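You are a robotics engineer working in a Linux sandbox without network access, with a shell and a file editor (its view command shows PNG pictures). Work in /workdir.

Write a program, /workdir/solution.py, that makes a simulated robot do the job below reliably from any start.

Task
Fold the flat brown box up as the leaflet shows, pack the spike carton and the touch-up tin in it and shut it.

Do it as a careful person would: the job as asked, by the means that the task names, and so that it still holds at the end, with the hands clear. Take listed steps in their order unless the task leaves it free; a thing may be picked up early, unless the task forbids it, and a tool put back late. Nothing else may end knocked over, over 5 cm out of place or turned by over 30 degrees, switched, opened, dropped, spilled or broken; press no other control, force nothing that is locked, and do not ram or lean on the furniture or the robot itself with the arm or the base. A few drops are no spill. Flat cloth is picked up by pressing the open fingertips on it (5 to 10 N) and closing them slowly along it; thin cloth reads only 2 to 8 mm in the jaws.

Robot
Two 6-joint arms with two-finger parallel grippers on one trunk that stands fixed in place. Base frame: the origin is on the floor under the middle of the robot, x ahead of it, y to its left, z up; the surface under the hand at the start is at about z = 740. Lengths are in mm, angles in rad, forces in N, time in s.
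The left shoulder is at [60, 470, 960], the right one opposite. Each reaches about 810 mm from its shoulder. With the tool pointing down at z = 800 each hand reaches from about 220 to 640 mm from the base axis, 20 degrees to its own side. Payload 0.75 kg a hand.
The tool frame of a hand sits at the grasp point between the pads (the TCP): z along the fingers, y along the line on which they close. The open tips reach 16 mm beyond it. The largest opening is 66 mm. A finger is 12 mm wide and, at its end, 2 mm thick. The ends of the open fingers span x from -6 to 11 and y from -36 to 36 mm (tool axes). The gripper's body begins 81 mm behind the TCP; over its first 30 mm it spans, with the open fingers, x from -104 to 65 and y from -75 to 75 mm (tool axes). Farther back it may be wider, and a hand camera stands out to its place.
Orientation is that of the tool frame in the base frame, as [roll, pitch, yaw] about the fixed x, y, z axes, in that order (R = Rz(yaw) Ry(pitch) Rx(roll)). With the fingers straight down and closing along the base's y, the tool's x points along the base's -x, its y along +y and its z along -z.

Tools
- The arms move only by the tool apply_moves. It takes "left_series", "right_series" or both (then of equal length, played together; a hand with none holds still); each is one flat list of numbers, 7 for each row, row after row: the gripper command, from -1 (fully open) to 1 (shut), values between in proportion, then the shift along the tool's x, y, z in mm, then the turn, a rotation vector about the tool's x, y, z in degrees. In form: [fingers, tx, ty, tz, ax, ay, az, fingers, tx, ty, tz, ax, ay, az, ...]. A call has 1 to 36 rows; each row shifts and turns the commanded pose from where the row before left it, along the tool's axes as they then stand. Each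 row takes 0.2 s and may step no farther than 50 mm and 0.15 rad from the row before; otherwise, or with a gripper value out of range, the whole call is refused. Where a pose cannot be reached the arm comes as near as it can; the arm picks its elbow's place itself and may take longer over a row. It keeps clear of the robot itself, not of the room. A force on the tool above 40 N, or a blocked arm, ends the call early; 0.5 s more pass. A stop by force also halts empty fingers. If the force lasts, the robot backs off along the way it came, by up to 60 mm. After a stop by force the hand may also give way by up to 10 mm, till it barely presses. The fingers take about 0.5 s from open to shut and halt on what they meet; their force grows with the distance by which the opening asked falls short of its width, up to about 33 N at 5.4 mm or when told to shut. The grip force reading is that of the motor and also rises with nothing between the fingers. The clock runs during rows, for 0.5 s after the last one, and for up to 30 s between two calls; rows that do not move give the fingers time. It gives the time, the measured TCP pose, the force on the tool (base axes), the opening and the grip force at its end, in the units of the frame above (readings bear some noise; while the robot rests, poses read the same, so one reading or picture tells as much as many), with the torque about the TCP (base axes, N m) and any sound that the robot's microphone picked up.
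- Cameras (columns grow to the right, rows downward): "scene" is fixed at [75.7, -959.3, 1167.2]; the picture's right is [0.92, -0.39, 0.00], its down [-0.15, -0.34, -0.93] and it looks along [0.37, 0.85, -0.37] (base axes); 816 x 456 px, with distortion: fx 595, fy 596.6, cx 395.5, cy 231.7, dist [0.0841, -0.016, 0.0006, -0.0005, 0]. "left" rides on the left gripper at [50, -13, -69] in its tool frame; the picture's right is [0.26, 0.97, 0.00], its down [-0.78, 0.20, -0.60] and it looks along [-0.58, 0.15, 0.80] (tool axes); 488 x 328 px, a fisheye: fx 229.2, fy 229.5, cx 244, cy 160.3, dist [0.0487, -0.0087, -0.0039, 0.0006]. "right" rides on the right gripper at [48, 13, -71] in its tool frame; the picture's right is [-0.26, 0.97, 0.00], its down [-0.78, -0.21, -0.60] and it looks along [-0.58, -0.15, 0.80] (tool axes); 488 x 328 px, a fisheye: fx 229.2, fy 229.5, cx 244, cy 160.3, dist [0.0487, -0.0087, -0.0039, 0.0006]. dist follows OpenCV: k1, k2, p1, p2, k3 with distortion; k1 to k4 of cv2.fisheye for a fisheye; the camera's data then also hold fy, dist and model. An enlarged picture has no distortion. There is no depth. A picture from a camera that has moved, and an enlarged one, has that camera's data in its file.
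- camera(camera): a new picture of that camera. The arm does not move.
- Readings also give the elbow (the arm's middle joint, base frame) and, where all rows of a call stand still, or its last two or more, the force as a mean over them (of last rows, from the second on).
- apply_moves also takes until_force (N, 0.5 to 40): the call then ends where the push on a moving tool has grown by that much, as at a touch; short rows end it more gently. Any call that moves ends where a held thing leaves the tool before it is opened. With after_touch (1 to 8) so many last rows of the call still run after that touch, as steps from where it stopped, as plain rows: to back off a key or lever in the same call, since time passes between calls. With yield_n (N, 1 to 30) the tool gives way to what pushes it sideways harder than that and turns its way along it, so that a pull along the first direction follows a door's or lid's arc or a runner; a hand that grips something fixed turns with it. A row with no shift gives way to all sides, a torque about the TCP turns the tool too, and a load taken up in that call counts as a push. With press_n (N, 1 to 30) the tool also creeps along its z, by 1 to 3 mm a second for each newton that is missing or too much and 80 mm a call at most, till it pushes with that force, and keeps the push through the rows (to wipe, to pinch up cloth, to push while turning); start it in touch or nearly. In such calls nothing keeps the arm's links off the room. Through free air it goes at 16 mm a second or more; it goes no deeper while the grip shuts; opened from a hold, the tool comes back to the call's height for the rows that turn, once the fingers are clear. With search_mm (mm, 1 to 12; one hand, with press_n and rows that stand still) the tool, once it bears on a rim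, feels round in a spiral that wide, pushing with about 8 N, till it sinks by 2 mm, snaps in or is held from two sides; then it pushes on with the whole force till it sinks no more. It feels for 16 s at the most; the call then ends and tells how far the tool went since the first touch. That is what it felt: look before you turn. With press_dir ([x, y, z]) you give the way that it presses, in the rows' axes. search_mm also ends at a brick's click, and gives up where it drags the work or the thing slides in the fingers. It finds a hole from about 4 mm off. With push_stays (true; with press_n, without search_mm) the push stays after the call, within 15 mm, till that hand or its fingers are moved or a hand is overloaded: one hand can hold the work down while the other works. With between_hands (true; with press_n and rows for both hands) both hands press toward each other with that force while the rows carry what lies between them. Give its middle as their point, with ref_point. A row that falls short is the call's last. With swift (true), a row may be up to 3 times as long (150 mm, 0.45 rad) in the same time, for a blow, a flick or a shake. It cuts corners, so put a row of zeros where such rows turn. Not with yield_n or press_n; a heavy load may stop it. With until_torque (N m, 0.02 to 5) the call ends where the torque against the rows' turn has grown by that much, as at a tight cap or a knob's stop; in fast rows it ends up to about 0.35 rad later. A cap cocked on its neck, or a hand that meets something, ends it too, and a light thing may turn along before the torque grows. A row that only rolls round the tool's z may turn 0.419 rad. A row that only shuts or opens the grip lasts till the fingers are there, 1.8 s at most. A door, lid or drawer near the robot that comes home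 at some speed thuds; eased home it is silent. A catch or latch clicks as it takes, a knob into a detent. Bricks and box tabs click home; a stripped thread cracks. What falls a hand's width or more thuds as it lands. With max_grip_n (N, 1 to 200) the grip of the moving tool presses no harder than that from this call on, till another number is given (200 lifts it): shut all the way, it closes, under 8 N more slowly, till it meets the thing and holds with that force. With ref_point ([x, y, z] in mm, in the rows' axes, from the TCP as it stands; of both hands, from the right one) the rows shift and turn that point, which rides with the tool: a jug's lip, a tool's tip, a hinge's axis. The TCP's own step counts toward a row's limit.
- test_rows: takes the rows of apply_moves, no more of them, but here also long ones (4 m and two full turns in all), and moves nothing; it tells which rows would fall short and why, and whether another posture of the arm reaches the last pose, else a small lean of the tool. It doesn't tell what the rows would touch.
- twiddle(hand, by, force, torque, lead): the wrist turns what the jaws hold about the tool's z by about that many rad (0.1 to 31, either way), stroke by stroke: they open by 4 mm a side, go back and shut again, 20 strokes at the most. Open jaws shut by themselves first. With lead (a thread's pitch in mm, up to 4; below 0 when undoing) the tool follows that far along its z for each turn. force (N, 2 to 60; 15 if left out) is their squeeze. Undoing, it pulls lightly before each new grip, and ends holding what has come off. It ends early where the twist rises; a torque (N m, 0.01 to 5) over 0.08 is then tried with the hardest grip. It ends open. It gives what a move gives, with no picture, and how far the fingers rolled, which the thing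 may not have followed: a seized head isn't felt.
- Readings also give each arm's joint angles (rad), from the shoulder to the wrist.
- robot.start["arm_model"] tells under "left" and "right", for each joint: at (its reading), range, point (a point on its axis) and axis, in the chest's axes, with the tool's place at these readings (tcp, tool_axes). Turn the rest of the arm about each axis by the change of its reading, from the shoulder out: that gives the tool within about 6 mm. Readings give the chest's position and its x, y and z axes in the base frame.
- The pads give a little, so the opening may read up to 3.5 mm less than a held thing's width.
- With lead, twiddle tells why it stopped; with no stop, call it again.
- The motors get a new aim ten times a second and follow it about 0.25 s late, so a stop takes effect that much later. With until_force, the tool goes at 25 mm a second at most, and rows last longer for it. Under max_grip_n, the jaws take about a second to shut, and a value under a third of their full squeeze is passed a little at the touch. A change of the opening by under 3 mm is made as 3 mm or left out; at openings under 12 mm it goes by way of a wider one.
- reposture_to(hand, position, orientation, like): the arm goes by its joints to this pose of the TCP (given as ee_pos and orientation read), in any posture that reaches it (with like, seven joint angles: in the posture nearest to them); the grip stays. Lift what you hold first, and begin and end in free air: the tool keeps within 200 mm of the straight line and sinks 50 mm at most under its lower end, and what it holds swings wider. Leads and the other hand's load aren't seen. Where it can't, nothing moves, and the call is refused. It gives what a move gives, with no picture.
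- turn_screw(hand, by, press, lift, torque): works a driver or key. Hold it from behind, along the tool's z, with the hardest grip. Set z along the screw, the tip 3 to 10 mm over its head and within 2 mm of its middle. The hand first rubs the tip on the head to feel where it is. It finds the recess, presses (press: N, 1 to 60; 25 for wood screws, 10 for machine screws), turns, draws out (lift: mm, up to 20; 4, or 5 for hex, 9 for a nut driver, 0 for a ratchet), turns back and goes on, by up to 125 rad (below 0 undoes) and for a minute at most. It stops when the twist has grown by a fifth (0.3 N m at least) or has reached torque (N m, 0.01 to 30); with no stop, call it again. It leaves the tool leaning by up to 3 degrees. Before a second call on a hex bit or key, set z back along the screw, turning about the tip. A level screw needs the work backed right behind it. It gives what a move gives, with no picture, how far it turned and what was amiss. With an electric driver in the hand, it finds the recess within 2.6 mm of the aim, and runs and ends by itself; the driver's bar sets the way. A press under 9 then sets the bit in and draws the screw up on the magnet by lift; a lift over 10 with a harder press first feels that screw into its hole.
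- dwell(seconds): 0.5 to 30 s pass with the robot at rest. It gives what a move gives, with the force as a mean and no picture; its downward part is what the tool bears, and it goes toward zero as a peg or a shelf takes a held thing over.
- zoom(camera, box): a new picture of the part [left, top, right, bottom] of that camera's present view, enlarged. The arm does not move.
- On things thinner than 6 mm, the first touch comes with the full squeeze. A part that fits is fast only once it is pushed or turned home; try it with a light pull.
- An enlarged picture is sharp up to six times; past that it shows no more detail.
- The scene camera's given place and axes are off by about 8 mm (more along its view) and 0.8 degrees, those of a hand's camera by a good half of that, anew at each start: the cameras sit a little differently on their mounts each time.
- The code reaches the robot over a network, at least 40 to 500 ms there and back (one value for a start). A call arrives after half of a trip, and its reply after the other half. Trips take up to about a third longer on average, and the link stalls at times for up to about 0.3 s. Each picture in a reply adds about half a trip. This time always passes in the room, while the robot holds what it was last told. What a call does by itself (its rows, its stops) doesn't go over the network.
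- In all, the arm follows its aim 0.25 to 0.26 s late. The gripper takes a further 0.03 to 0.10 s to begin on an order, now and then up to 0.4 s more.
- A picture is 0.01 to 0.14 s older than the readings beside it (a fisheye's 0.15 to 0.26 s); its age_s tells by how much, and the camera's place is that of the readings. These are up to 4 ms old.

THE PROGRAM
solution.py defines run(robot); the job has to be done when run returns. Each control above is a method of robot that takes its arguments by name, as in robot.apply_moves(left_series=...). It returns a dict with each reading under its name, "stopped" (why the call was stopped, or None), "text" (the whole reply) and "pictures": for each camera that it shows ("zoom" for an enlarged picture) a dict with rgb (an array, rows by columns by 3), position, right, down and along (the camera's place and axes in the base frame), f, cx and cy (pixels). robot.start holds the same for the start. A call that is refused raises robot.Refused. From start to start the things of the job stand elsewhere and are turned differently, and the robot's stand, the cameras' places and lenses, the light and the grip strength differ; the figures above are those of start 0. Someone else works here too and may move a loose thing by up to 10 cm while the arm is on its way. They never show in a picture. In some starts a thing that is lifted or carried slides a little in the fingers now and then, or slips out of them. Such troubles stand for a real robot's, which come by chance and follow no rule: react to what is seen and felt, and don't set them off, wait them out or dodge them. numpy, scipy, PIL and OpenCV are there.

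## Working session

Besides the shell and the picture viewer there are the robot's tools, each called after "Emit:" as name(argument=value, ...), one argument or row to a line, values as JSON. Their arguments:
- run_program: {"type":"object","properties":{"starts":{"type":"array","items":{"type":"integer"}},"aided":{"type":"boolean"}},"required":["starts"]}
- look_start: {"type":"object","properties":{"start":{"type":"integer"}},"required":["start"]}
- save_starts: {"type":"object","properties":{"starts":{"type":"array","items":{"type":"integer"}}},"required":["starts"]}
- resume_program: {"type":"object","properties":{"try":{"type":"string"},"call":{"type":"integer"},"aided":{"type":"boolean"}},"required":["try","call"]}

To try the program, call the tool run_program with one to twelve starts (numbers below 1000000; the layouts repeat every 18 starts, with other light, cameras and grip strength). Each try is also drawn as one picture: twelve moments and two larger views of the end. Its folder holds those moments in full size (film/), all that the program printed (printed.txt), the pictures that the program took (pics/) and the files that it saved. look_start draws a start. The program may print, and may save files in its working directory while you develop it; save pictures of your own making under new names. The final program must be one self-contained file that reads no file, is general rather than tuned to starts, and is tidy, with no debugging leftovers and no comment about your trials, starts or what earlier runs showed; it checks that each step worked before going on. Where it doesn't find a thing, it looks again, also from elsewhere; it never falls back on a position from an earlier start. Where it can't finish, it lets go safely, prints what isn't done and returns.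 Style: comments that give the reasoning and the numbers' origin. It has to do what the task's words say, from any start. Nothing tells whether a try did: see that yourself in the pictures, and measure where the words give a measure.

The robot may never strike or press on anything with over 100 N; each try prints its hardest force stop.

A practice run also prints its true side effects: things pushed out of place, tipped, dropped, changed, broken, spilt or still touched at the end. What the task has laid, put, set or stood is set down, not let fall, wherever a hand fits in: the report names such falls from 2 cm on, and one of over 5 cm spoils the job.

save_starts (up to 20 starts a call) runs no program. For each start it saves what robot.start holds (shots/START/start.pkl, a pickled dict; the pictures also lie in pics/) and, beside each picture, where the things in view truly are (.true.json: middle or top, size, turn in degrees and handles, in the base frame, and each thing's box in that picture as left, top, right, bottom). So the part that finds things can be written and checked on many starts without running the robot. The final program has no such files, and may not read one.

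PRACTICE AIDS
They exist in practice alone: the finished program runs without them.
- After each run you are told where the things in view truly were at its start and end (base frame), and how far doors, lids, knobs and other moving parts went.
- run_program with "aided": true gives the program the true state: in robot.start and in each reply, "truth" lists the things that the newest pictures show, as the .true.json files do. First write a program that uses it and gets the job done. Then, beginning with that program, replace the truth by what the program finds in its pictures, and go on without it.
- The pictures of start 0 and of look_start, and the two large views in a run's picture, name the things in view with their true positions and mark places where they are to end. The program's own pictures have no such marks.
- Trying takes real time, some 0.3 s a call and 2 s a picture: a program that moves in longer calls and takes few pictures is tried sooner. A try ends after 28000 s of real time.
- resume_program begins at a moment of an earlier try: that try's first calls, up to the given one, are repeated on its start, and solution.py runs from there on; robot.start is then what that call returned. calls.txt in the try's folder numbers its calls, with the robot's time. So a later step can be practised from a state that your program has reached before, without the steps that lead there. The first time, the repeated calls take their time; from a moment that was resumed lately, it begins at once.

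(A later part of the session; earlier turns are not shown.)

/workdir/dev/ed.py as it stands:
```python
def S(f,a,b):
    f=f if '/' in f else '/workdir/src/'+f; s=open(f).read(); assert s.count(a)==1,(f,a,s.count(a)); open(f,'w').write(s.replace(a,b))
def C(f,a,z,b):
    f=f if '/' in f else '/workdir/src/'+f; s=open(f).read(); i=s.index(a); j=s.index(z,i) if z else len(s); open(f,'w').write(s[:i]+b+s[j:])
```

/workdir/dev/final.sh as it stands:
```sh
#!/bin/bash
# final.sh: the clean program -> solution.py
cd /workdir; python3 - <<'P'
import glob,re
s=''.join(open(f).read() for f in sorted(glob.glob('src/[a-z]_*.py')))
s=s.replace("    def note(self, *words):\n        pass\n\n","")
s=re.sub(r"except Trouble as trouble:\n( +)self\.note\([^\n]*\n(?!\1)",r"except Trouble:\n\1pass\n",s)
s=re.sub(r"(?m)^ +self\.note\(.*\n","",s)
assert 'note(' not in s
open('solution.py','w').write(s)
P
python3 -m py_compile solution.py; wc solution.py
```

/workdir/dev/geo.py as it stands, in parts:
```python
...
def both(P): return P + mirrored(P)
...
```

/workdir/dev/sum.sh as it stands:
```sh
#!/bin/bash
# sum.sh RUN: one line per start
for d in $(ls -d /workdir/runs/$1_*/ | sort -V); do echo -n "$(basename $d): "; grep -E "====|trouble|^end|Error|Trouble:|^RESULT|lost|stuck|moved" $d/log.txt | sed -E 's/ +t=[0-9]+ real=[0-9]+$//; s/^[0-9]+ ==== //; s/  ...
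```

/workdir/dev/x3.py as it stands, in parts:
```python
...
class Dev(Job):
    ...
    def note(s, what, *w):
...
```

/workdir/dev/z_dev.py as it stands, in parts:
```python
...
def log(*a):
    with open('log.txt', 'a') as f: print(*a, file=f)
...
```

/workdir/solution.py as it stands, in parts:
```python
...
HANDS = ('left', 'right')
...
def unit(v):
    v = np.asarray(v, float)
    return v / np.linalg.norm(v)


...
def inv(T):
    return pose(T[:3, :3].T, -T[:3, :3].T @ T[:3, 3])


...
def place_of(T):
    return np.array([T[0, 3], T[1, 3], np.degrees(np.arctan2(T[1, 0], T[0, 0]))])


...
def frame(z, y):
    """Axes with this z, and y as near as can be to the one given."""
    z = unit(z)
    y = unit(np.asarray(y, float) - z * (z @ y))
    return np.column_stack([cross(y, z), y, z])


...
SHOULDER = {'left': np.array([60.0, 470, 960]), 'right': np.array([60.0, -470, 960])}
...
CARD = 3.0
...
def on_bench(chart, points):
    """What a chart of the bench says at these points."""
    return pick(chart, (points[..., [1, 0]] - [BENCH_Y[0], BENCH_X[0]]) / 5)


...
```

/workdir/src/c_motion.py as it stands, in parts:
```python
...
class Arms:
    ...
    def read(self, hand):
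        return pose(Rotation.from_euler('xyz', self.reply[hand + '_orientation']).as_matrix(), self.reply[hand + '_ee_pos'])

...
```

```bash
cd /workdir; grep -n -A12 -m1 " slide " runs/084_start49/log.txt | cut -c1-220; grep -n -A9 -m1 " slide " runs/084_start43/log.txt | cut -c1-220;  grep -n -A9 -m1 " slide " runs/083_start17/log.txt | cut -c1-220; grep -n -A9 -m1 " slide " runs/083_start15/log.txt | cut -c1-220; cat dev/rc.py
```

```text
32:74 slide 20.0 (479,-146,163) (0,140) | 
33-76 look right 0.93/80 err(7,1,0) d(0,1,0) | 
34-80 slid R(20,117,5)(0,3,0) w0 f(-4,1,7) | box(492,-219,161)d(13,-23,-1)
35-81 slid R(40,92,5)(2,6,0) w0 f(-1,5,10) | box(482,-189,160)d(19,-25,-1)
36-82 slid R(60,63,5)(3,6,0) w0 f(2,6,8) | box(474,-158,159)d(18,-26,-1)
37-90 look all 0.99/655 err(6,1,1) d(-3,3,-2) [] | box(475,-152,159)d(1,-6,0)
38-90 slide 8.1 (415,-50,-166) (55,-170) (0,110) | 
39-92 look left 0.90/90 err(5,1,1) d(0,0,0) | 
40-96 slid L(111,-188,3)(-7,-1,2) w0 f(-8,4,13) R(6,99,5)(-6,12,3) w0 f(2,11,16) | box(465,-132,165)d(17,-15,6)
41-97 slid L(156,-198,1)(-23,-7,6) w0 f(-17,6,15) R(18,66,5)(-6,11,2) w0 f(2,10,15) | box(465,-98,165)d(9,-33,0)
42-98 slid L(198,-202,2)(-35,-14,9) w0 f(-23,3,18) R(28,34,5)(-8,11,3) w0 f(0,11,13) | box(467,-65,165)d(7,-32,0)
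43-106 look all 0.99/668 err(5,0,1) d(-51,12,-29) [] | box(462,-49,165)d(9,-14,0) ton(572,152,750,-8,0)
44-106 slide 17.1 (415,-50,-166) (55,-170) (0,110) | 
24:52 slide 2.1 (415,-50,-166) (55,-30) (0,270) | 
25-54 look left 1.00/81 err(1,-4,0) d(2,0,0) | 
26-58 trouble stopped in row 6 (right hand): the force on the tool passed its limit at 40 N (the readings are from after the stop); the commanded pose is now the measured one | box(457,-114,138)d(2,-2,1)
27-73 items (564,202,103) (233,137,0) | 
28-73 look survey 0.99/1113 err(2,-3,0) d(2,-3,1) [] | 
29-77 look all 0.98/584 err(2,-4,0) d(0,1,0) [] | 
30-
31-77 ==== near side  t=135 real=133
32-77 slide 5.8 (415,-50,-166) (55,-170) (0,110) | 
33-79 look left 0.97/59 err(1,-3,0) d(1,0,0) | 
18:36 slide 2.4 (415,-50,-166) (55,-170) (0,110) | 
19-38 look l 0.90/78 err(2,-6,0) d(1,-2,0) | 
20-42 slid L(93,-207,4)(-15,0,5) w0 f(-11,9,13) R(8,88,4)(-10,17,5) w0 f(0,9,17) | box(481,-160,169)d(6,-25,0)
21-43 slid L(134,-233,4)(-28,5,9) w0 f(-16,13,18) R(24,39,4)(-12,15,4) w0 f(1,9,17) | box(475,-109,169)d(16,-49,0)
22-44 slid L(173,-257,4)(-39,7,13) w0 f(-22,14,24) R(37,-8,5)(-15,15,4) w0 f(0,11,17) | box(471,-61,168)d(13,-46,-1)
23-52 look lrs 0.80/222,0.73/171,0.83/252 err(2,-8,0) d(-45,9,-26) | box(458,-38,168)d(17,-20,0) ton(577,161,750,-14,0)
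24-52 slide 17.4 (415,-50,-166) (0,-170) (0,110) | 
25-54 look l 0.98/55 err(2,-8,0) d(0,0,0) | 
26-58 slid L(37,-173,2)(-5,-6,0) w0 f(-12,3,8) R(2,113,5)(2,-1,0) w0 f(0,-7,11) | box(454,-38,170)d(4,1,2)
27-59 slid L(74,-165,2)(-8,-9,0) w0 f(-11,0,10) R(0,115,5)(2,-1,0) w0 f(3,-2,11) | box(450,-39,172)d(4,2,2)
18:37 slide 1.8 (415,-50,-166) (55,-110) (0,170) | 
19-39 look l 0.99/135 err(0,-3,0) d(2,-1,0) | 
20-43 slid L(105,-106,5)(-15,-10,1) w0 f(-11,-6,13) R(4,158,3)(13,6,6) w0 f(4,11,14) | box(465,-102,146)d(23,-10,9)
21-44 slid L(161,-89,4)(-17,-21,-2) w0 f(-6,-8,13) R(-16,125,3)(10,5,4) w0 f(2,13,16) | box(455,-71,163)d(26,-20,17)
22-45 slid L(207,-44,4)(-11,-16,-2) w0 f(-4,-8,11) R(-31,83,3)(4,4,2) w0 f(1,11,11) | box(436,-47,-177)d(25,-17,20) ton(543,182,750,119,0)
23-53 look lrs 0.97/218,0.99/163,0.98/231 err(1,-5,0) d(-8,-1,-5) | box(421,-41,-170)d(15,-7,7)
24-53 plan m=12 right along(86,0) side0 flip1 | 
25-55 look r 1.00/114 err(1,-4,0) d(-1,0,0) | 
26-58 hold L(-8,-18,4)(0,-3,0) w0 f(0,0,25) | box(421,-41,-171)d(0,0,-1)
27-59 level 0.3 | 
"""rc.py RUN FROM TO: per call: measured tip (base), command - measured, force reading, true box"""
exec(open('/workdir/dev/off2.py').read())
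d=(glob.glob(f'/workdir/runs/{sys.argv[1]}') or sorted(glob.glob(f'/workdir/runs/{sys.argv[1]}_*')))[-1]; old={}
for e in pickle.load(open(d+'/rec.pkl','rb')):
    r=e['r']; o='%d '%e['n']; now={'box':I(e['place']), **{k[-3:]:I(np.r_[t.get('centre',t.get('top')),t.get('yaw',0)*(k==CARTON)]) for k,t in e['items'].items() if t}}
    for h in HANDS:
        T=pose(Rotation.from_euler('xyz',r[h+'_orientation']).as_matrix(),r[h+'_ee_pos']); p=tip_of(T)
        if h+'_series' in e['opts'] or np.linalg.norm(e['load'][h])>0: o+='%s%s%s c%s F%s '%(h[0].upper(),e['opts'].get(h+'_series',''),I(p-TABLE*UP),I(tip_of(e['sent'][h])-p),I(r[h+'_ft_force']))
    o+=' '.join('%s=%s'%(k,v) for k,v in e['opts'].items() if 'series' not in k and 'dir' not in k)+' '+' '.join(k+v for k,v in now.items() if old.get(k)!=v)+(' STOP' if r['stopped'] else ''); old=now
    if int(sys.argv[2])<=e['n']<=int(sys.argv[3]): print(o)
```

```bash
cd /workdir; python3 - <<'P'
exec(open('/workdir/dev/ed.py').read())
C('c_motion.py',"        pressing = {}\n","        commands = []\n",'''        pressing = self.frame[:3, :3] @ unit(along) if press else np.zeros(3)
        if press:
            want = {h: w + (press - w @ pressing) * pressing for h, w in want.items()}
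            # The robot takes one direction in tool axes for both hands, so two hands get their mean.
            options.update(press_n=press, press_dir=unit(sum(pressing @ self.goal[h][:3, :3] for h in ways)).tolist())
''')
S('c_motion.py',"(off @ pressing[h]) * pressing[h])","(off @ pressing) * pressing)")
S('c_motion.py',"""                    if pressing:
                        shift -= (shift @ pressing[h]) * pressing[h]
""","""                    shift -= (shift @ pressing) * pressing
""")
S('c_motion.py',"for h in HANDS if not pressing}","for h in HANDS if not pressing.any()}")
S('i_plan2.py',"""    # Beside the front and back walls are slits, in which a fingertip that slips would catch.
    spots = np.array([(x, y, CARD) for x in (0, -55, 55) for y in ys if x == 0 or not 100 < abs(y) < 150])
""","""    # A fingertip that slips would catch in the slits beside the walls, so only floor and lid are used off their middle.
    spots = np.array([(x, y, CARD) for x in (0, -55, 55) for y in ys if x == 0 or abs(y) < 100 or y > 150])
""")
C('i_plan2.py',"        # Best are spots on the middle line","        if count == 2:",'''        # Best are spots on the middle line, near the shoulder and 150 mm or more from the point that the box
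        # turns about, or the other fingertip has to overcome the friction of both. All need the bench under them.
        radius = np.linalg.norm(tips[2] - tips[0], axis=1) / np.radians(abs(place_of(inv(B) @ end)[2]) + 1e-3)
        cost = {h: np.maximum(np.linalg.norm(tips - SHOULDER[h], axis=-1).max(0) - 580, 0) / 8 + abs(spots[:, 0]) / 20
                + np.maximum(150 - radius, 0) / 12 + 99 * (on_bench(bench, tips).min(0) < 12) for h in HANDS}
''')
S('k_job.py',"""        for tries in range(4):
            m, how""","""        for slides in range(6):
            m, how""")
S('k_job.py',"or tries == 3:","or slides == 5:")
S('k_job.py',"lambda: a['side' + tag] > 83,","lambda: a['side' + tag] > 90.5 - 1.5 * self.tried,")
S('k_job.py',"HOLDS = 21, 24, 18, 22, 20, 24","HOLDS = 21, 24, 18, 22, 20, 24, 19, 22")
P
cat dev/dry2.py; cp solution.py /tmp/sol_old.py; time dev/dry.sh 7,13,17,15,0,3,16,8 9,10,11,12,14,1,2,4,5,6
```

```text
"""Dry run of the whole job with a perfect robot: planner margins and python errors. dry2.py START [v]"""
import sys, glob, pickle, time, json, traceback
for f_ in sorted(glob.glob('/workdir/src/[a-z]_*.py')): pass
exec(compile(''.join(open(f).read() for f in sorted(glob.glob('/workdir/src/[a-z]_*.py'))), '/tmp/all.py', 'exec'))
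open('/tmp/all.py','w').write(''.join(open(f).read() for f in sorted(glob.glob('/workdir/src/[a-z]_*.py'))))
def I(v): return '(' + ','.join('%d' % round(float(k)) for k in v) + ')'
locate_item = lambda *a: None
Sight.view = lambda s, name: None
class Fake:
    class Refused(Exception): pass
    def __init__(s, st): s.start = st; s.r = dict(st); s.n = 0; s.rows = 0
    def apply_moves(s, **k):
        s.n += 1; s.rows += len(k.get('left_series') or k['right_series']) // 7
        r = dict(s.r, text='', stopped=None)
        for h in HANDS:
            T = s.J.arms.goal[h]
            if k.get('press_n') == 3 and s.J.held and h + '_series' in k: T = rise(T, TABLE + 4 - tip_of(T)[2])
            r[h + '_ee_pos'] = T[:3, 3]; r[h + '_orientation'] = Rotation.from_matrix(T[:3, :3]).as_euler('xyz')
            r[h + '_gripper_width'] = s.J.held if s.J.held and s.J.arms.opening[h] == 0 else s.J.arms.opening[h]
        s.r = r; return r
class Dry(Job):
    held = 0; out = []; worst = 99
    def glance(s, hand): pass
    def begin(s): pass
    def clicked(s): return True
    def measure(s, *a): s.angles.update(s.expected); s.expected = {}
    def steps(s):
        for step in Job.steps(s): s.what = step[0]; yield step
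    def see_item(s, name, hand, within): s.held = ITEM_WIDTH[name] - 1; return 0
    def note(s, what, *w):
        if what == 'plan' and V and w[1]: s.out.append(str([k if isinstance(k, str) else (I(k.origin), k.side) if isinstance(k, Across) else I(tip_of(k)) + I(100 * k[:3, 2]) if isinstance(k, np.ndarray) and k.shape == (4, 4) else '' for k in w[1]]))
        if what == 'step':
            if s.worst < 3: s.out.append('EASE%.0f' % s.worst)
            s.worst = 99; s.out.append('\n  ' + s.what + ':' if V else '| ' + s.what + ':')
        elif what == 'travel' and w[0] < 5: s.out.append('TRAVEL%.0f' % w[0])
        elif what == 'plan': s.out.append('%.0f' % w[0])
        elif what == 'slide': s.out.append('slide%.0f%s' % (w[0], '' if len(w) == 4 else '(1)'))
        elif what == 'park': s.out.append('park %s %.0f' % (w[0][-3:], w[1]))
        elif what == 'carry': s.out.append('carry%.0f%s%s' % (w[1], w[2][0], I(w[3])))
        elif what == 'trouble': s.out.append('TROUBLE %s' % w[0]); raise SystemExit(' '.join(s.out))
    def fold(s, name, *a, **k):
        Job.fold(s, name, *a, **k); s.angles[name] = 62 if name == 'flap' else 93 if 'side' in name else 100
        if 'side' in name: s.angles.update({e + name[-1]: -45 for e in ('front ear', 'back ear')})
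    def ear(s, name): Job.ear(s, name); s.angles[name] = 80
    def prise(s): Job.prise(s); s.angles.update(front=22)
    def front(s): Job.front(s); s.angles.update(front=90, top=80, inner=100)
    def lock(s): Job.lock(s); s.angles.update(top=95, inner=85)
    def carry(s, *a): Job.carry(s, *a); s.held = 0
    def tip_tray(s): Job.tip_tray(s); s.angles.update(top=80, inner=100)
V = len(sys.argv) > 2; BM = pickle.load(open('/workdir/dev/benches.pkl', 'rb'))
for i in map(int, sys.argv[1].split(',')):
    st = pickle.load(open(f'/workdir/shots/{i}/start.pkl', 'rb')); T = {}
    for f in glob.glob(f'/workdir/shots/{i}/pics/*.true.json'): T.update({t['name']: t for t in json.load(open(f))['things']})
    R = Fake(st); J = R.J = Dry(R); J.out = []; t = time.time()
    send = J.arms.send
    def spy(commands, pressing, options, send=send, J=J):
        for row in commands:
            for h, (P, _) in row.items(): J.worst = min(J.worst, ease(h, P))
        send(commands, pressing, options)
    J.arms.send = spy
    b = T['flat brown box']; J.sight.suppose(on_table(*b['centre'][:2], b['yaw']))
    J.items = {n: on_table(*T[n]['centre'][:2], T[n]['yaw']) for n in (CARTON, TIN)}
    x, y = np.meshgrid(BENCH_X, BENCH_Y, indexing='ij'); end = {13: 180, 17: 190, 8: 190}.get(i, 330)
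    end = max(end, max(P[1, 3] for P in J.items.values()) + 45)
    free = (x > 215) & (x < 660) & (y < end) & ((y > -390) | (x < 480)) & (y > -520)
    J.bench = np.float32(5 * distance_transform_edt(np.pad(free, 1))[1:-1, 1:-1])
    if i % 18 in BM: J.bench, J.fixtures = BM[i % 18]
    try: J.work()
    except SystemExit: pass
    except Exception: print(traceback.format_exc()[-400:])
    print(i, ' '.join(J.out), '\n   calls', R.n, 'rows', R.rows, 'cpu %.0f' % (time.time() - t), flush=True)
The box is packed and shut. 7|near: park ton 19 carry24l(530,195,90) park tin 19 carry20l(235,135,0) slide-1 17|far: slide20 13|be+: 20|be-: 23|fe+: 9|fe-: slide20 18|prise: 35|front wall: 14|tabs: 30|back wall: slide20 23|wing+: 8|wing-: 11|flap: 22|lid up:|tabs again: 34|carton: 14 carry14l(374,3,90)|tin: 11 carry11l(435,3,150)|lid shut: 32 n401 cpu22
The box is packed and shut. 13|near: park ton 15 carry21l(575,140,0) park tin 2 carry15l(595,60,-30) slide20(1) slide6 17|far: slide20 13|be+: 20|be-: 23|fe+: 9|fe-: slide19 18|prise: 35|front wall: 14|tabs: 30|back wall: slide20 23|wing+: 8|wing-: 11|flap: 22|lid up:|tabs again: 34|carton: 11 carry11l(374,3,-90)|tin: 11 carry11l(435,3,180)|lid shut: 32 n410 cpu19
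The box is packed and shut. 17|near: park ton 9 carry4l(575,135,0) park tin 14 carry21l(240,130,30) slide-5 17|far: slide20 13|be+: 20|be-: 23|fe+: 9|fe-: slide19 18|prise: 35|front wall: 14|tabs: 30|back wall: slide20 23|wing+: 8|wing-: 11|flap: 22|lid up:|tabs again: 34|carton: 10 carry10l(374,3,-90)|tin: 15 carry15l(435,3,150)|lid shut: 32 n399 cpu22
The box is packed and shut. 15|near: park ton 18 carry22l(545,165,120) park tin 18 carry20l(235,135,0) slide-7 17|far: slide20 13|be+: 20|be-: 23|fe+: 9|fe-: slide20 18|prise: 35|front wall: 14|tabs: 30|back wall: slide20 23|wing+: 8|wing-: 11|flap: 22|lid up:|tabs again: 34|carton: 13 carry13l(374,3,90)|tin: 11 carry11l(435,3,150)|lid shut: 32 n401 cpu17
The box is packed and shut. 0|near: park ton 19 carry21l(545,160,120) park tin 11 carry20l(625,185,0) slide18 17|far: slide20 13|be+: 20|be-: 23|fe+: 9|fe-: slide20 18|prise: 35|front wall: 14|tabs: 30|back wall: slide20 23|wing+: 8|wing-: 11|flap: 22|lid up:|tabs again: 34|carton: 13 carry13l(374,3,90)|tin: 20 carry20l(435,3,0)|lid shut: 32 n400 cpu15
The box is packed and shut. 3|near: park tin 20 carry24l(345,305,0) 17|far: slide19 13|be+: 20|be-: 23|fe+: 9|fe-: slide20 18|prise: 35|front wall: 14|tabs: 30|back wall: slide20 23|wing+: 8|wing-: 11|flap: 22|lid up:|tabs again: 34|carton: 12 carry12l(374,3,-90)|tin: 19 carry19l(435,3,0)|lid shut: 32 n375 cpu10
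The box is packed and shut. 16|near: park ton 16 carry21r(340,-345,-180) park tin 18 carry23l(575,200,0) slide13 17|far: slide20 13|be-: 9|be+: slide20 29|fe-: 18|fe+: 18|prise: 35|front wall: 14|tabs: 30|back wall: slide20 23|wing-: 8|wing+: 11|flap: 22|lid up:|tabs again: 34|carton: 14 carry14r(374,-3,90)|tin: 14 carry14l(435,-3,180)|lid shut: 32 n399 cpu20
The box is packed and shut. 8|near: park ton 4 carry1l(595,120,90) park tin 7 carry12r(220,-335,180) slide5 17|far: slide20 13|be-: 9|be+: slide20 29|fe-: 18|fe+: 18|prise: 35|front wall: 14|tabs: 30|back wall: slide18 23|wing-: 8|wing+: 8|flap: slide11 22|lid up:|tabs again: 34|carton: -0 carry-0l(426,-3,90)|tin: -0 carry-0r(365,-3,150)|lid shut: 32 n410 cpu21
The box is packed and shut. 9|near: park ton 19 carry23l(530,210,-90) park tin 19 carry23l(255,240,30) slide20 17|far: slide20 13|be+: 20|be-: 23|fe+: 9|fe-: slide20 18|prise: 35|front wall: 14|tabs: 30|back wall: slide20 23|wing+: 8|wing-: 11|flap: 22|lid up:|tabs again: 34|carton: 14 carry14l(374,3,-90)|tin: 17 carry17l(435,3,0)|lid shut: 32 n399 cpu20
The box is packed and shut. 10|near: park ton 17 carry21l(575,220,90) park tin 13 carry18l(655,260,0) slide11 17|far: slide20 13|be-: 9|be+: slide20 29|fe-: 18|fe+: 18|prise: 35|front wall: 14|tabs: 30|back wall: slide20 23|wing-: 8|wing+: 10|flap: 22|lid up:|tabs again: 34|carton: 11 carry11l(374,-3,90)|tin: 12 carry12l(435,-3,0)|lid shut: 32 n400 cpu19
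The box is packed and shut. 11|near: park ton 19 carry21l(575,210,90) park tin 12 carry18l(655,255,0) slide20 17|far: slide20 13|be-: 9|be+: slide20 29|fe-: 18|fe+: 18|prise: 35|front wall: 14|tabs: 30|back wall: slide20 23|wing-: 8|wing+: 8|flap: 22|lid up:|tabs again: 34|carton: 11 carry11l(374,-3,90)|tin: 12 carry12l(435,-3,0)|lid shut: 32 n399 cpu15
The box is packed and shut. 12|near: park ton 19 carry24l(530,230,-90) park tin 19 carry23l(265,250,120) 22|far: slide20 13|be+: 20|be-: 23|fe+: 9|fe-: slide20 18|prise: 35|front wall: 14|tabs: 30|back wall: slide20 23|wing+: 8|wing-: 11|flap: 22|lid up:|tabs again: 34|carton: 14 carry14l(374,3,-90)|tin: 18 carry18l(435,3,0)|lid shut: 32 n388 cpu20
The box is packed and shut. 14|near: park tin 19 carry24l(520,290,0) slide19 17|far: slide20 13|be+: 20|be-: 23|fe+: 9|fe-: slide20 18|prise: 35|front wall: 14|tabs: 30|back wall: slide20 23|wing+: 8|wing-: 11|flap: 22|lid up:|tabs again: 34|carton: 12 carry12l(374,3,90)|tin: 19 carry19l(435,3,0)|lid shut: 32 n386 cpu19
The box is packed and shut. 1|near: park ton 14 carry21l(620,200,-180) park tin 3 carry19r(255,-320,150) slide16 17|far: slide20 13|be-: 9|be+: slide20 29|fe-: 18|fe+: 18|prise: 35|front wall: 14|tabs: 30|back wall: slide18 23|wing-: 8|wing+: 11|flap: 22|lid up:|tabs again: 34|carton: 11 carry11l(426,-3,90)|tin: 19 carry19r(365,-3,150)|lid shut: 32 n399 cpu21
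The box is packed and shut. 2|near: park ton 18 carry23l(575,225,-90) park tin 17 carry23r(245,-295,150) slide20 17|far: slide20 13|be-: 9|be+: slide20 29|fe-: 18|fe+: 18|prise: 35|front wall: 14|tabs: 30|back wall: slide20 23|wing-: 8|wing+: 11|flap: 22|lid up:|tabs again: 34|carton: 11 carry11l(374,-3,-90)|tin: 16 carry16r(435,-3,30)|lid shut: 32 n399 cpu21
The box is packed and shut. 4|near: park tin 19 carry23l(260,330,150) slide17 17|far: slide20 13|be-: 9|be+: slide20 29|fe-: 18|fe+: 18|prise: 35|front wall: 14|tabs: 30|back wall: slide20 23|wing-: 8|wing+: 11|flap: 22|lid up:|tabs again: 34|carton: 6 carry6l(426,-3,90)|tin: 15 carry15l(365,-3,30)|lid shut: 32 n386 cpu17
The box is packed and shut. 5|near: park ton 19 carry23l(530,180,-90) slide15 17|far: slide20 13|be+: 20|be-: 23|fe+: 9|fe-: slide20 18|prise: 35|front wall: 14|tabs: 30|back wall: slide20 23|wing+: 8|wing-: 11|flap: 22|lid up:|tabs again: 34|carton: 14 carry14l(374,3,-90)|tin: 15 carry15l(435,3,180)|lid shut: 32 n386 cpu16
The box is packed and shut. 6|near: park ton 16 carry19l(590,180,120) 18|far: slide20 13|be-: 9|be+: slide20 29|fe-: 18|fe+: 18|prise: 35|front wall: 14|tabs: 30|back wall: slide20 23|wing-: 8|wing+: 8|flap: 22|lid up:|tabs again: 34|carton: 12 carry12l(426,-3,90)|tin: 17 carry17l(365,-3,180)|lid shut: 32 n375 cpu15
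real	3m3.960s
user	5m27.296s
sys	0m0.433s
```

```bash
cd /workdir; python3 - <<'P'
exec(open('/workdir/dev/ed.py').read())
S('a_maths.py','''looked at anew."""
''','''looked at anew."""


MISHAPS = Trouble, ValueError   # a picture that shows nothing of what is sought leaves nothing to reckon with
''')
S('l_run.py',"""            except Trouble as trouble:
                self.note('lost', trouble)""","""            except MISHAPS as trouble:
                self.note('lost', trouble)""")
S('l_run.py',"""            except Trouble as trouble:
                self.note('trouble', trouble)""","""            except MISHAPS as trouble:
                self.note('trouble', trouble)""")
S('l_run.py',"""        except Trouble as trouble:
            print(f'Stopped""","""        except MISHAPS as trouble:
            print(f'Stopped""")
S('dev/x3.py',"        if what == 'travel' and w[0] >= 8: return\n","        if what == 'travel' and w[0] >= 8: return\n        if w and isinstance(w[0], ValueError): log(traceback.format_exc()[-900:])\n")
S('dev/final.sh','''r"except Trouble as trouble:\\n( +)self\\.note\\([^\\n]*\\n(?!\\1)",r"except Trouble:\\n\\1pass\\n"''','''r"except (\\w+) as trouble:\\n( +)self\\.note\\([^\\n]*\\n(?!\\2)",r"except \\1:\\n\\2pass\\n"''')
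P
cat dev/final.sh | grep except; dev/mk.sh ""
```

```text
s=re.sub(r"except (\w+) as trouble:\n( +)self\.note\([^\n]*\n(?!\2)",r"except \1:\n\2pass\n",s)
```

Emit:
run_program(
  starts=[25,31,33,35,26],
  aided=true,
)

```text
start 25: the program ran to its end; ended at 1106 s after 551 calls; force stops 0; side effects: none; picture: runs/085_start25/film.png
truly, at the start (base frame, mm): flat brown box middle [457.0, -117.0, 742.0], turned 137.0 degrees; spike carton middle [465.0, 167.0, 750.0], turned 102.0 degrees; flat brown box inside top [456.0, -118.0, 743.0], turned 137.0 degrees; touch-up tin middle [336.0, 133.0, 750.0], turned -59.0 degrees; flat brown box right back ear middle [301.0, -118.0, 742.0], turned to -0.0 degrees (shut 90.0, open 0.0); flat brown box right front ear middle [448.0, 38.0, 742.0], turned to -0.0 degrees (shut 90.0, open 0.0); flat brown box back wall middle [383.0, -196.0, 742.0], turned to -0.1 degrees (shut 90.0, open 0.0); flat brown box right lid wing middle [235.0, -204.0, 741.0], turned to -0.0 degrees (shut 90.0, open 0.0); flat brown box right side middle [374.0, -40.0, 742.0], turned to -0.0 degrees (shut 90.0, open 0.0); flat brown box lid middle [312.0, -271.0, 741.0], turned to 0.1 degrees (shut 90.0, open 0.0); flat brown box left back ear middle [466.0, -273.0, 742.0], turned to -0.0 degrees (shut 90.0, open 0.0); flat brown box left lid wing middle [385.0, -344.0, 741.0], turned to -0.0 degrees (shut 90.0, open 0.0); flat brown box lid flap middle [245.0, -343.0, 741.0], turned to -0.0 degrees (shut 90.0, open 0.0); flat brown box left side middle [539.0, -195.0, 742.0], turned to -0.0 degrees (shut 90.0, open 0.0); flat brown box front wall middle [531.0, -38.0, 742.0], turned to 0.0 degrees (shut 90.0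, open 0.0); flat brown box wall top middle [551.0, -16.0, 742.0], turned to -0.0 degrees (shut 90.0, open 0.0)
truly, at the end (base frame, mm): flat brown box middle [404.0, 13.0, 741.0], turned -178.0 degrees; blue spike middle [551.0, -455.0, 785.0], turned -90.0 degrees; blue spike middle [601.0, -455.0, 785.0], turned -90.0 degrees; flat brown box wall top middle [401.0, 91.0, 795.0], turned to 87.5 degrees (shut 90.0, open 0.0); flat brown box front wall middle [401.0, 95.0, 768.0], turned to 89.5 degrees (shut 90.0, open 0.0); flat brown box right front ear middle [344.0, 90.0, 768.0], turned to 89.6 degrees (shut 90.0, open 0.0); drilled block middle [628.0, -455.0, 760.0], turned -90.0 degrees; flat brown box back wall middle [406.0, -70.0, 768.0], turned to 87.8 degrees (shut 90.0, open 0.0); blue spike middle [653.0, -455.0, 785.0], turned -90.0 degrees; flat brown box lid middle [404.0, 6.0, 791.0], turned to 94.7 degrees (shut 90.0, open 0.0); flat brown box right side middle [317.0, 10.0, 768.0], turned to 89.7 degrees (shut 90.0, open 0.0); flat brown box right lid wing middle [325.0, 6.0, 771.0], turned to 97.8 degrees (shut 90.0, open 0.0); blue spike middle [707.0, -455.0, 785.0], turned -90.0 degrees; flat brown box left side middle [490.0, 16.0, 768.0], turned to 89.7 degrees (shut 90.0, open 0.0)
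truly, parts that move: flat brown box right back ear turns from 90 (shut) to 0 (open) degrees: -0 at the start, -75.3 to 141 on the way, 89.5 at the end; flat brown box right front ear turns from 90 (shut) to 0 (open) degrees: -0 at the start, -75.3 to 138 on the way, 89.6 at the end; flat brown box back wall turns from 90 (shut) to 0 (open) degrees: -0.1 at the start, -1.6 to 90.5 on the way, 87.8 at the end; flat brown box right lid wing turns from 90 (shut) to 0 (open) degrees: -0 at the start, -0 to 172 on the way, 97.8 at the end; flat brown box right side turns from 90 (shut) to 0 (open) degrees: -0 at the start, -0 to 160.2 on the way, 89.7 at the end; flat brown box lid turns from 90 (shut) to 0 (open) degrees: 0.1 at the start, -0.9 to 94.7 on the way, 94.7 at the end; flat brown box left back ear turns from 90 (shut) to 0 (open) degrees: -0 at the start, -78.9 to 138.9 on the way, 89.5 at the end; flat brown box left lid wing turns from 90 (shut) to 0 (open) degrees: -0 at the start, -0 to 172 on the way, 99.1 at the end

start 31: the program ran to its end; ended at 1362 s after 571 calls; force stops 0; side effects: none; picture: runs/085_start31/film.png
truly, at the start (base frame, mm): flat brown box middle [497.0, -245.0, 742.0], turned 162.0 degrees; spike carton middle [501.0, 64.0, 750.0], turned -11.0 degrees; flat brown box inside top [496.0, -247.0, 743.0], turned 162.0 degrees; touch-up tin middle [382.0, 119.0, 750.0], turned 70.0 degrees; flat brown box back wall middle [463.0, -348.0, 742.0], turned to -0.1 degrees (shut 90.0, open 0.0); flat brown box lid middle [431.0, -446.0, 741.0], turned to 0.1 degrees (shut 90.0, open 0.0); flat brown box right back ear middle [356.0, -312.0, 742.0], turned to -0.0 degrees (shut 90.0, open 0.0); flat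 brown box left back ear middle [571.0, -383.0, 742.0], turned to -0.0 degrees (shut 90.0, open 0.0); flat brown box right lid wing middle [332.0, -417.0, 741.0], turned to -0.0 degrees (shut 90.0, open 0.0); flat brown box right front ear middle [423.0, -107.0, 742.0], turned to -0.0 degrees (shut 90.0, open 0.0); flat brown box right side middle [389.0, -210.0, 742.0], turned to -0.0 degrees (shut 90.0, open 0.0); flat brown box left lid wing middle [527.0, -481.0, 741.0], turned to -0.0 degrees (shut 90.0, open 0.0); flat brown box left side middle [604.0, -280.0, 742.0], turned to -0.0 degrees (shut 90.0, open 0.0); flat brown box lid flap middle [400.0, -539.0, 741.0], turned to -0.0 degrees (shut 90.0, open 0.0); flat brown box front wall middle [531.0, -142.0, 742.0], turned to 0.0 degrees (shut 90.0, open 0.0); flat brown box inner wall middle [549.0, -86.0, 742.0], turned to 0.0 degrees (shut 90.0, open 0.0)
truly, at the end (base frame, mm): flat brown box middle [396.0, 16.0, 741.0], turned -179.0 degrees; flat brown box wall top middle [394.0, 94.0, 794.0], turned to 91.1 degrees (shut 90.0, open 0.0); flat brown box front wall middle [394.0, 97.0, 768.0], turned to 89.5 degrees (shut 90.0, open 0.0); flat brown box right front ear middle [337.0, 93.0, 768.0], turned to 89.6 degrees (shut 90.0, open 0.0); flat brown box inner wall middle [395.0, 90.0, 768.0], turned to 88.2 degrees (shut 90.0, open 0.0); flat brown box back wall middle [398.0, -67.0, 768.0], turned to 87.8 degrees (shut 90.0, open 0.0); flat brown box lid middle [396.0, 8.0, 791.0], turned to 94.6 degrees (shut 90.0, open 0.0); flat brown box right side middle [310.0, 14.0, 768.0], turned to 89.7 degrees (shut 90.0, open 0.0); blue spike middle [601.0, -605.0, 785.0], turned -90.0 degrees; flat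 brown box right lid wing middle [317.0, 9.0, 771.0], turned to 99.1 degrees (shut 90.0, open 0.0); flat brown box left side middle [483.0, 17.0, 768.0], turned to 89.7 degrees (shut 90.0, open 0.0); blue spike middle [651.0, -605.0, 785.0], turned -90.0 degrees; drilled block middle [678.0, -605.0, 760.0], turned -90.0 degrees; blue spike middle [703.0, -605.0, 785.0], turned -90.0 degrees
truly, parts that move: flat brown box back wall turns from 90 (shut) to 0 (open) degrees: -0.1 at the start, -1.7 to 90.5 on the way, 87.8 at the end; flat brown box lid turns from 90 (shut) to 0 (open) degrees: 0.1 at the start, -0.9 to 94.7 on the way, 94.6 at the end; flat brown box right back ear turns from 90 (shut) to 0 (open) degrees: -0 at the start, -76.7 to 140.9 on the way, 89.5 at the end; flat brown box left back ear turns from 90 (shut) to 0 (open) degrees: -0 at the start, -78.8 to 137.7 on the way, 89.5 at the end; flat brown box right lid wing turns from 90 (shut) to 0 (open) degrees: -0 at the start, -0 to 172 on the way, 99.1 at the end; flat brown box right front ear turns from 90 (shut) to 0 (open) degrees: -0 at the start, -76.7 to 140.2 on the way, 89.6 at the end; flat brown box right side turns from 90 (shut) to 0 (open) degrees: -0 at the start, -0 to 160.6 on the way, 89.7 at the end; flat brown box left lid wing turns from 90 (shut) to 0 (open) degrees: -0 at the start, -0 to 172 on the way, 98.8 at the end

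start 33: the program ran to its end; ended at 1270 s after 601 calls; force stops 2, the hardest at 40 N; side effects: none; picture: runs/085_start33/film.png
truly, at the start (base frame, mm): flat brown box middle [475.0, -125.0, 742.0], turned 137.0 degrees; spike carton middle [363.0, 158.0, 750.0], turned 54.0 degrees; flat brown box inside top [474.0, -126.0, 743.0], turned 137.0 degrees; touch-up tin middle [296.0, -12.0, 750.0], turned -54.0 degrees; flat brown box back wall middle [401.0, -204.0, 742.0], turned to -0.1 degrees (shut 90.0, open 0.0); flat brown box lid middle [331.0, -280.0, 741.0], turned to 0.1 degrees (shut 90.0, open 0.0); flat brown box left back ear middle [484.0, -281.0, 742.0], turned to -0.0 degrees (shut 90.0, open 0.0); flat brown box right back ear middle [319.0, -127.0, 742.0], turned to -0.0 degrees (shut 90.0, open 0.0); flat brown box left lid wing middle [404.0, -352.0, 741.0], turned to -0.0 degrees (shut 90.0, open 0.0); flat brown box right front ear middle [465.0, 31.0, 742.0], turned to -0.0 degrees (shut 90.0, open 0.0); flat brown box left side middle [558.0, -202.0, 742.0], turned to -0.0 degrees (shut 90.0, open 0.0); flat brown box right lid wing middle [254.0, -213.0, 741.0], turned to -0.0 degrees (shut 90.0, open 0.0); flat brown box right side middle [392.0, -48.0, 742.0], turned to -0.0 degrees (shut 90.0, open 0.0); flat brown box lid flap middle [264.0, -352.0, 741.0], turned to -0.0 degrees (shut 90.0, open 0.0); flat brown box front wall middle [548.0, -46.0, 742.0], turned to 0.0 degrees (shut 90.0, open 0.0); flat brown box left front ear middle [631.0, -123.0, 742.0], turned to -0.0 degrees (shut 90.0, open 0.0)
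truly, at the end (base frame, mm): flat brown box middle [408.0, 18.0, 741.0], turned -177.0 degrees; flat brown box wall top middle [405.0, 96.0, 795.0], turned to 89.9 degrees (shut 90.0, open 0.0); flat brown box front wall middle [404.0, 99.0, 768.0], turned to 89.5 degrees (shut 90.0, open 0.0); flat brown box right front ear middle [347.0, 93.0, 768.0], turned to 89.6 degrees (shut 90.0, open 0.0); flat brown box inner wall middle [405.0, 92.0, 768.0], turned to 89.3 degrees (shut 90.0, open 0.0); blue spike middle [551.0, -555.0, 785.0], turned -90.0 degrees; flat brown box back wall middle [412.0, -65.0, 768.0], turned to 87.8 degrees (shut 90.0, open 0.0); blue spike middle [601.0, -555.0, 785.0], turned -90.0 degrees; flat brown box lid middle [409.0, 11.0, 791.0], turned to 94.7 degrees (shut 90.0, open 0.0); flat brown box right side middle [322.0, 13.0, 768.0], turned to 89.7 degrees (shut 90.0, open 0.0); flat brown box right lid wing middle [330.0, 9.0, 771.0], turned to 98.3 degrees (shut 90.0, open 0.0); drilled block middle [628.0, -555.0, 760.0], turned -90.0 degrees; blue spike middle [653.0, -555.0, 785.0], turned -90.0 degrees; flat brown box left side middle [495.0, 22.0, 768.0], turned to 89.7 degrees (shut 90.0, open 0.0); blue spike middle [707.0, -555.0, 785.0], turned -90.0 degrees; leaflet middle [788.0, -204.0, 873.0], turned -94.0 degrees
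truly, parts that move: flat brown box back wall turns from 90 (shut) to 0 (open) degrees: -0.1 at the start, -1.6 to 90.5 on the way, 87.8 at the end; flat brown box lid turns from 90 (shut) to 0 (open) degrees: 0.1 at the start, -1.4 to 94.7 on the way, 94.7 at the end; flat brown box left back ear turns from 90 (shut) to 0 (open) degrees: -0 at the start, -78.8 to 140.2 on the way, 89.5 at the end; flat brown box right back ear turns from 90 (shut) to 0 (open) degrees: -0 at the start, -77.2 to 141 on the way, 89.5 at the end; flat brown box left lid wing turns from 90 (shut) to 0 (open) degrees: -0 at the start, -0 to 172 on the way, 98.8 at the end; flat brown box right front ear turns from 90 (shut) to 0 (open) degrees: -0 at the start, -77.2 to 142.1 on the way, 89.6 at the end; flat brown box left side turns from 90 (shut) to 0 (open) degrees: -0 at the start, -0 to 161.1 on the way, 89.7 at the end; flat brown box right lid wing turns from 90 (shut) to 0 (open) degrees: -0 at the start, -0 to 172 on the way, 98.3 at the end

start 35: the program ran to its end; ended at 1334 s after 560 calls; force stops 0; side effects: kit box on the floor; picture: runs/085_start35/film.png
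truly, at the start (base frame, mm): flat brown box middle [482.0, -186.0, 742.0], turned 169.0 degrees; spike carton middle [564.0, 74.0, 750.0], turned 19.0 degrees; flat brown box inside top [481.0, -188.0, 743.0], turned 169.0 degrees; touch-up tin middle [375.0, 83.0, 750.0], turned 42.0 degrees; flat brown box back wall middle [461.0, -292.0, 742.0], turned to -0.1 degrees (shut 90.0, open 0.0); flat brown box lid middle [442.0, -393.0, 741.0], turned to 0.1 degrees (shut 90.0, open 0.0); flat brown box right lid wing middle [340.0, -377.0, 741.0], turned to -0.0 degrees (shut 90.0, open 0.0); flat brown box right back ear middle [350.0, -270.0, 742.0], turned to -0.0 degrees (shut 90.0, open 0.0); flat brown box left lid wing middle [542.0, -416.0, 741.0], turned to -0.0 degrees (shut 90.0, open 0.0); flat brown box left back ear middle [572.0, -313.0, 742.0], turned to -0.0 degrees (shut 90.0, open 0.0); flat brown box lid flap middle [423.0, -490.0, 741.0], turned to -0.0 degrees (shut 90.0, open 0.0); flat brown box right side middle [371.0, -165.0, 742.0], turned to -0.0 degrees (shut 90.0, open 0.0); flat brown box left side middle [593.0, -208.0, 742.0], turned to -0.0 degrees (shut 90.0, open 0.0); blue spike middle [551.0, -605.0, 785.0], turned -90.0 degrees; flat brown box front wall middle [502.0, -80.0, 742.0], turned to 0.0 degrees (shut 90.0, open 0.0); blue spike middle [601.0, -605.0, 785.0], turned -90.0 degrees
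truly, at the end (base frame, mm): flat brown box middle [351.0, 408.0, 1.0], turned 172.0 degrees; spike carton middle [572.0, 156.0, 750.0], turned -11.0 degrees; flat brown box inside top [351.0, 406.0, 3.0], turned 172.0 degrees; touch-up tin middle [230.0, 143.0, 750.0], turned 43.0 degrees; blue spike middle [551.0, -605.0, 785.0], turned -90.0 degrees; blue spike middle [601.0, -605.0, 785.0], turned -90.0 degrees; drilled block middle [628.0, -605.0, 760.0], turned -90.0 degrees; blue spike middle [653.0, -605.0, 785.0], turned -90.0 degrees
truly, parts that move: flat brown box back wall turns from 90 (shut) to 0 (open) degrees: -0.1 at the start, -1.6 to 78.3 on the way, 21.3 at the end; flat brown box lid turns from 90 (shut) to 0 (open) degrees: 0.1 at the start, -0.5 to 30.3 on the way, 6.3 at the end; flat brown box right lid wing turns from 90 (shut) to 0 (open) degrees: -0 at the start, -0 to 172 on the way, 99.8 at the end; flat brown box right back ear turns from 90 (shut) to 0 (open) degrees: -0 at the start, -77 to 141.3 on the way, 69.9 at the end; flat brown box left lid wing turns from 90 (shut) to 0 (open) degrees: -0 at the start, -0 to 172 on the way, 100.3 at the end; flat brown box left back ear turns from 90 (shut) to 0 (open) degrees: -0 at the start, -78.8 to 138.2 on the way, 79.5 at the end; flat brown box lid flap turns from 90 (shut) to 0 (open) degrees: -0 at the start, -0 to 107.7 on the way, 60.5 at the end; flat brown box right side turns from 90 (shut) to 0 (open) degrees: -0 at the start, -0 to 160.6 on the way, 84.5 at the end

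start 26: the program ran to its end; ended at 1451 s after 673 calls; force stops 0; side effects: none; picture: runs/085_start26/film.png
truly, at the start (base frame, mm): flat brown box middle [413.0, -267.0, 742.0], turned 44.0 degrees; spike carton middle [475.0, 124.0, 750.0], turned 147.0 degrees; flat brown box inside top [412.0, -266.0, 743.0], turned 44.0 degrees; touch-up tin middle [355.0, 104.0, 750.0], turned -42.0 degrees; flat brown box right lid wing middle [337.0, -42.0, 741.0], turned to -0.0 degrees (shut 90.0, open 0.0); flat brown box lid flap middle [197.0, -46.0, 741.0], turned to -0.0 degrees (shut 90.0, open 0.0); flat brown box left side middle [332.0, -346.0, 742.0], turned to -0.0 degrees (shut 90.0, open 0.0); flat brown box lid middle [266.0, -116.0, 741.0], turned to 0.1 degrees (shut 90.0, open 0.0); flat brown box back wall middle [338.0, -190.0, 742.0], turned to -0.1 degrees (shut 90.0, open 0.0); flat brown box left back ear middle [257.0, -269.0, 742.0], turned to -0.0 degrees (shut 90.0, open 0.0); flat brown box front wall middle [489.0, -345.0, 742.0], turned to 0.0 degrees (shut 90.0, open 0.0); flat brown box left front ear middle [408.0, -423.0, 742.0], turned to -0.0 degrees (shut 90.0, open 0.0); flat brown box wall top middle [510.0, -366.0, 742.0], turned to -0.0 degrees (shut 90.0, open 0.0); flat brown box right side middle [494.0, -188.0, 742.0], turned to -0.0 degrees (shut 90.0, open 0.0); flat brown box right back ear middle [419.0, -111.0, 742.0], turned to -0.0 degrees (shut 90.0, open 0.0); flat brown box inner wall middle [530.0, -387.0, 742.0], turned to 0.0 degrees (shut 90.0, open 0.0)
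truly, at the end (base frame, mm): flat brown box middle [397.0, -180.0, 741.0], turned 0.0 degrees; spike carton middle [593.0, 122.0, 750.0], turned 91.0 degrees; flat brown box inside top [397.0, -178.0, 743.0], turned 0.0 degrees; touch-up tin middle [223.0, -339.0, 750.0], turned 49.0 degrees; flat brown box wall top middle [397.0, -258.0, 795.0], turned to 83.1 degrees (shut 90.0, open 0.0); flat brown box front wall middle [397.0, -262.0, 768.0], turned to 89.5 degrees (shut 90.0, open 0.0); flat brown box inner wall middle [397.0, -254.0, 769.0], turned to 96.1 degrees (shut 90.0, open 0.0); flat brown box left side middle [310.0, -180.0, 768.0], turned to 88.8 degrees (shut 90.0, open 0.0); flat brown box right side middle [484.0, -180.0, 768.0], turned to 88.9 degrees (shut 90.0, open 0.0); flat brown box lid flap middle [397.0, 90.0, 856.0], turned to 54.2 degrees (shut 90.0, open 0.0); flat brown box left back ear middle [339.0, -98.0, 769.0], turned to 82.7 degrees (shut 90.0, open 0.0); flat brown box right back ear middle [455.0, -98.0, 769.0], turned to 82.8 degrees (shut 90.0, open 0.0); flat brown box back wall middle [397.0, -74.0, 754.0], turned to 27.8 degrees (shut 90.0, open 0.0); blue spike middle [501.0, -605.0, 785.0], turned -90.0 degrees; flat brown box left lid wing middle [318.0, 12.0, 820.0], turned to 98.9 degrees (shut 90.0, open 0.0); flat brown box lid middle [397.0, 18.0, 800.0], turned to -1.6 degrees (shut 90.0, open 0.0)
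truly, parts that move: flat brown box right lid wing turns from 90 (shut) to 0 (open) degrees: -0 at the start, -0 to 172 on the way, 99.6 at the end; flat brown box lid flap turns from 90 (shut) to 0 (open) degrees: -0 at the start, -0 to 110.7 on the way, 54.2 at the end; flat brown box left side turns from 90 (shut) to 0 (open) degrees: -0 at the start, -0 to 160.5 on the way, 88.8 at the end; flat brown box lid turns from 90 (shut) to 0 (open) degrees: 0.1 at the start, -1.6 to 0.5 on the way, -1.6 at the end; flat brown box back wall turns from 90 (shut) to 0 (open) degrees: -0.1 at the start, -1.8 to 87.9 on the way, 27.8 at the end; flat brown box left back ear turns from 90 (shut) to 0 (open) degrees: -0 at the start, -76.5 to 142 on the way, 82.7 at the end; flat brown box front wall turns from 90 (shut) to 0 (open) degrees: 0 at the start, 0 to 90.7 on the way, 89.5 at the end; flat brown box left front ear turns from 90 (shut) to 0 (open) degrees: -0 at the start, -76.6 to 139.2 on the way, 89.6 at the end
```

```bash
cd /workdir; dev/sum.sh 085; grep -n "====" runs/085_start35/log.txt | tail -8; sed -n '/==== lid up/,$p' runs/085_start35/log.txt | cut -c1-200 | head -50
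```

```text
085_start25: near;far;be+;be-;fe+;fe-;front bent;front wall;tabs;back wall;wing+;wing-;422 moved carton (530,219,92);flap;lid up;tabs again;carton;tin;lid shut;RESULT The box is packed and shut.;end n=551;
085_start26: near;far;be-;be+;fe-;fe+;front bent;front wall;tabs;back wall;wing-;wing+;flap;465 trouble the box is not where it was;flap;523 trouble the box is not where it was;flap;544 trouble the box is not where it was;flap;565 trouble the box is not where it was;flap;586 trouble the box is not where it was;flap;607 trouble the box is not where it was;flap;628 trouble the box is not where it was;flap;649 trouble the box is not where it was;RESULT Stopped: the box is not where it was. Not done: flap, lid up, tabs again, carton, t;end n=673;
085_start31: near;far;be+;be-;fe+;fe-;front bent;front wall;tabs;back wall;wing+;wing-;flap;lid up;tabs again;carton;tin;lid shut;RESULT The box is packed and shut.;end n=571;
085_start33: near;61 moved carton (540,186,120);85 trouble (left hand):  40 N ;near;111 trouble (left hand):  40 N ;near;far;be+;be-;fe+;fe-;front bent;front wall;tabs;back wall;wing+;wing-;flap;lid up;tabs again;carton;tin;lid shut;RESULT The box is packed and shut.;end n=601;
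085_start35: near;far;be+;be-;fe+;fe-;front bent;front wall;tabs;back wall;wing+;wing-;flap;tabs again;510 trouble the box is not where it was;RESULT Stopped: the box is not to be seen. Not done: tabs again, carton, tin, lid shut;end n=560;
117:265 ==== front bent  t=578 real=557
131:286 ==== front wall  t=623 real=607
165:330 ==== tabs  t=720 real=715
174:345 ==== back wall  t=757 real=749
202:403 ==== wing+  t=886 real=885
216:429 ==== wing-  t=962 real=962
230:457 ==== flap  t=1045 real=1051
245:493 ==== tabs again  t=1158 real=1172
```

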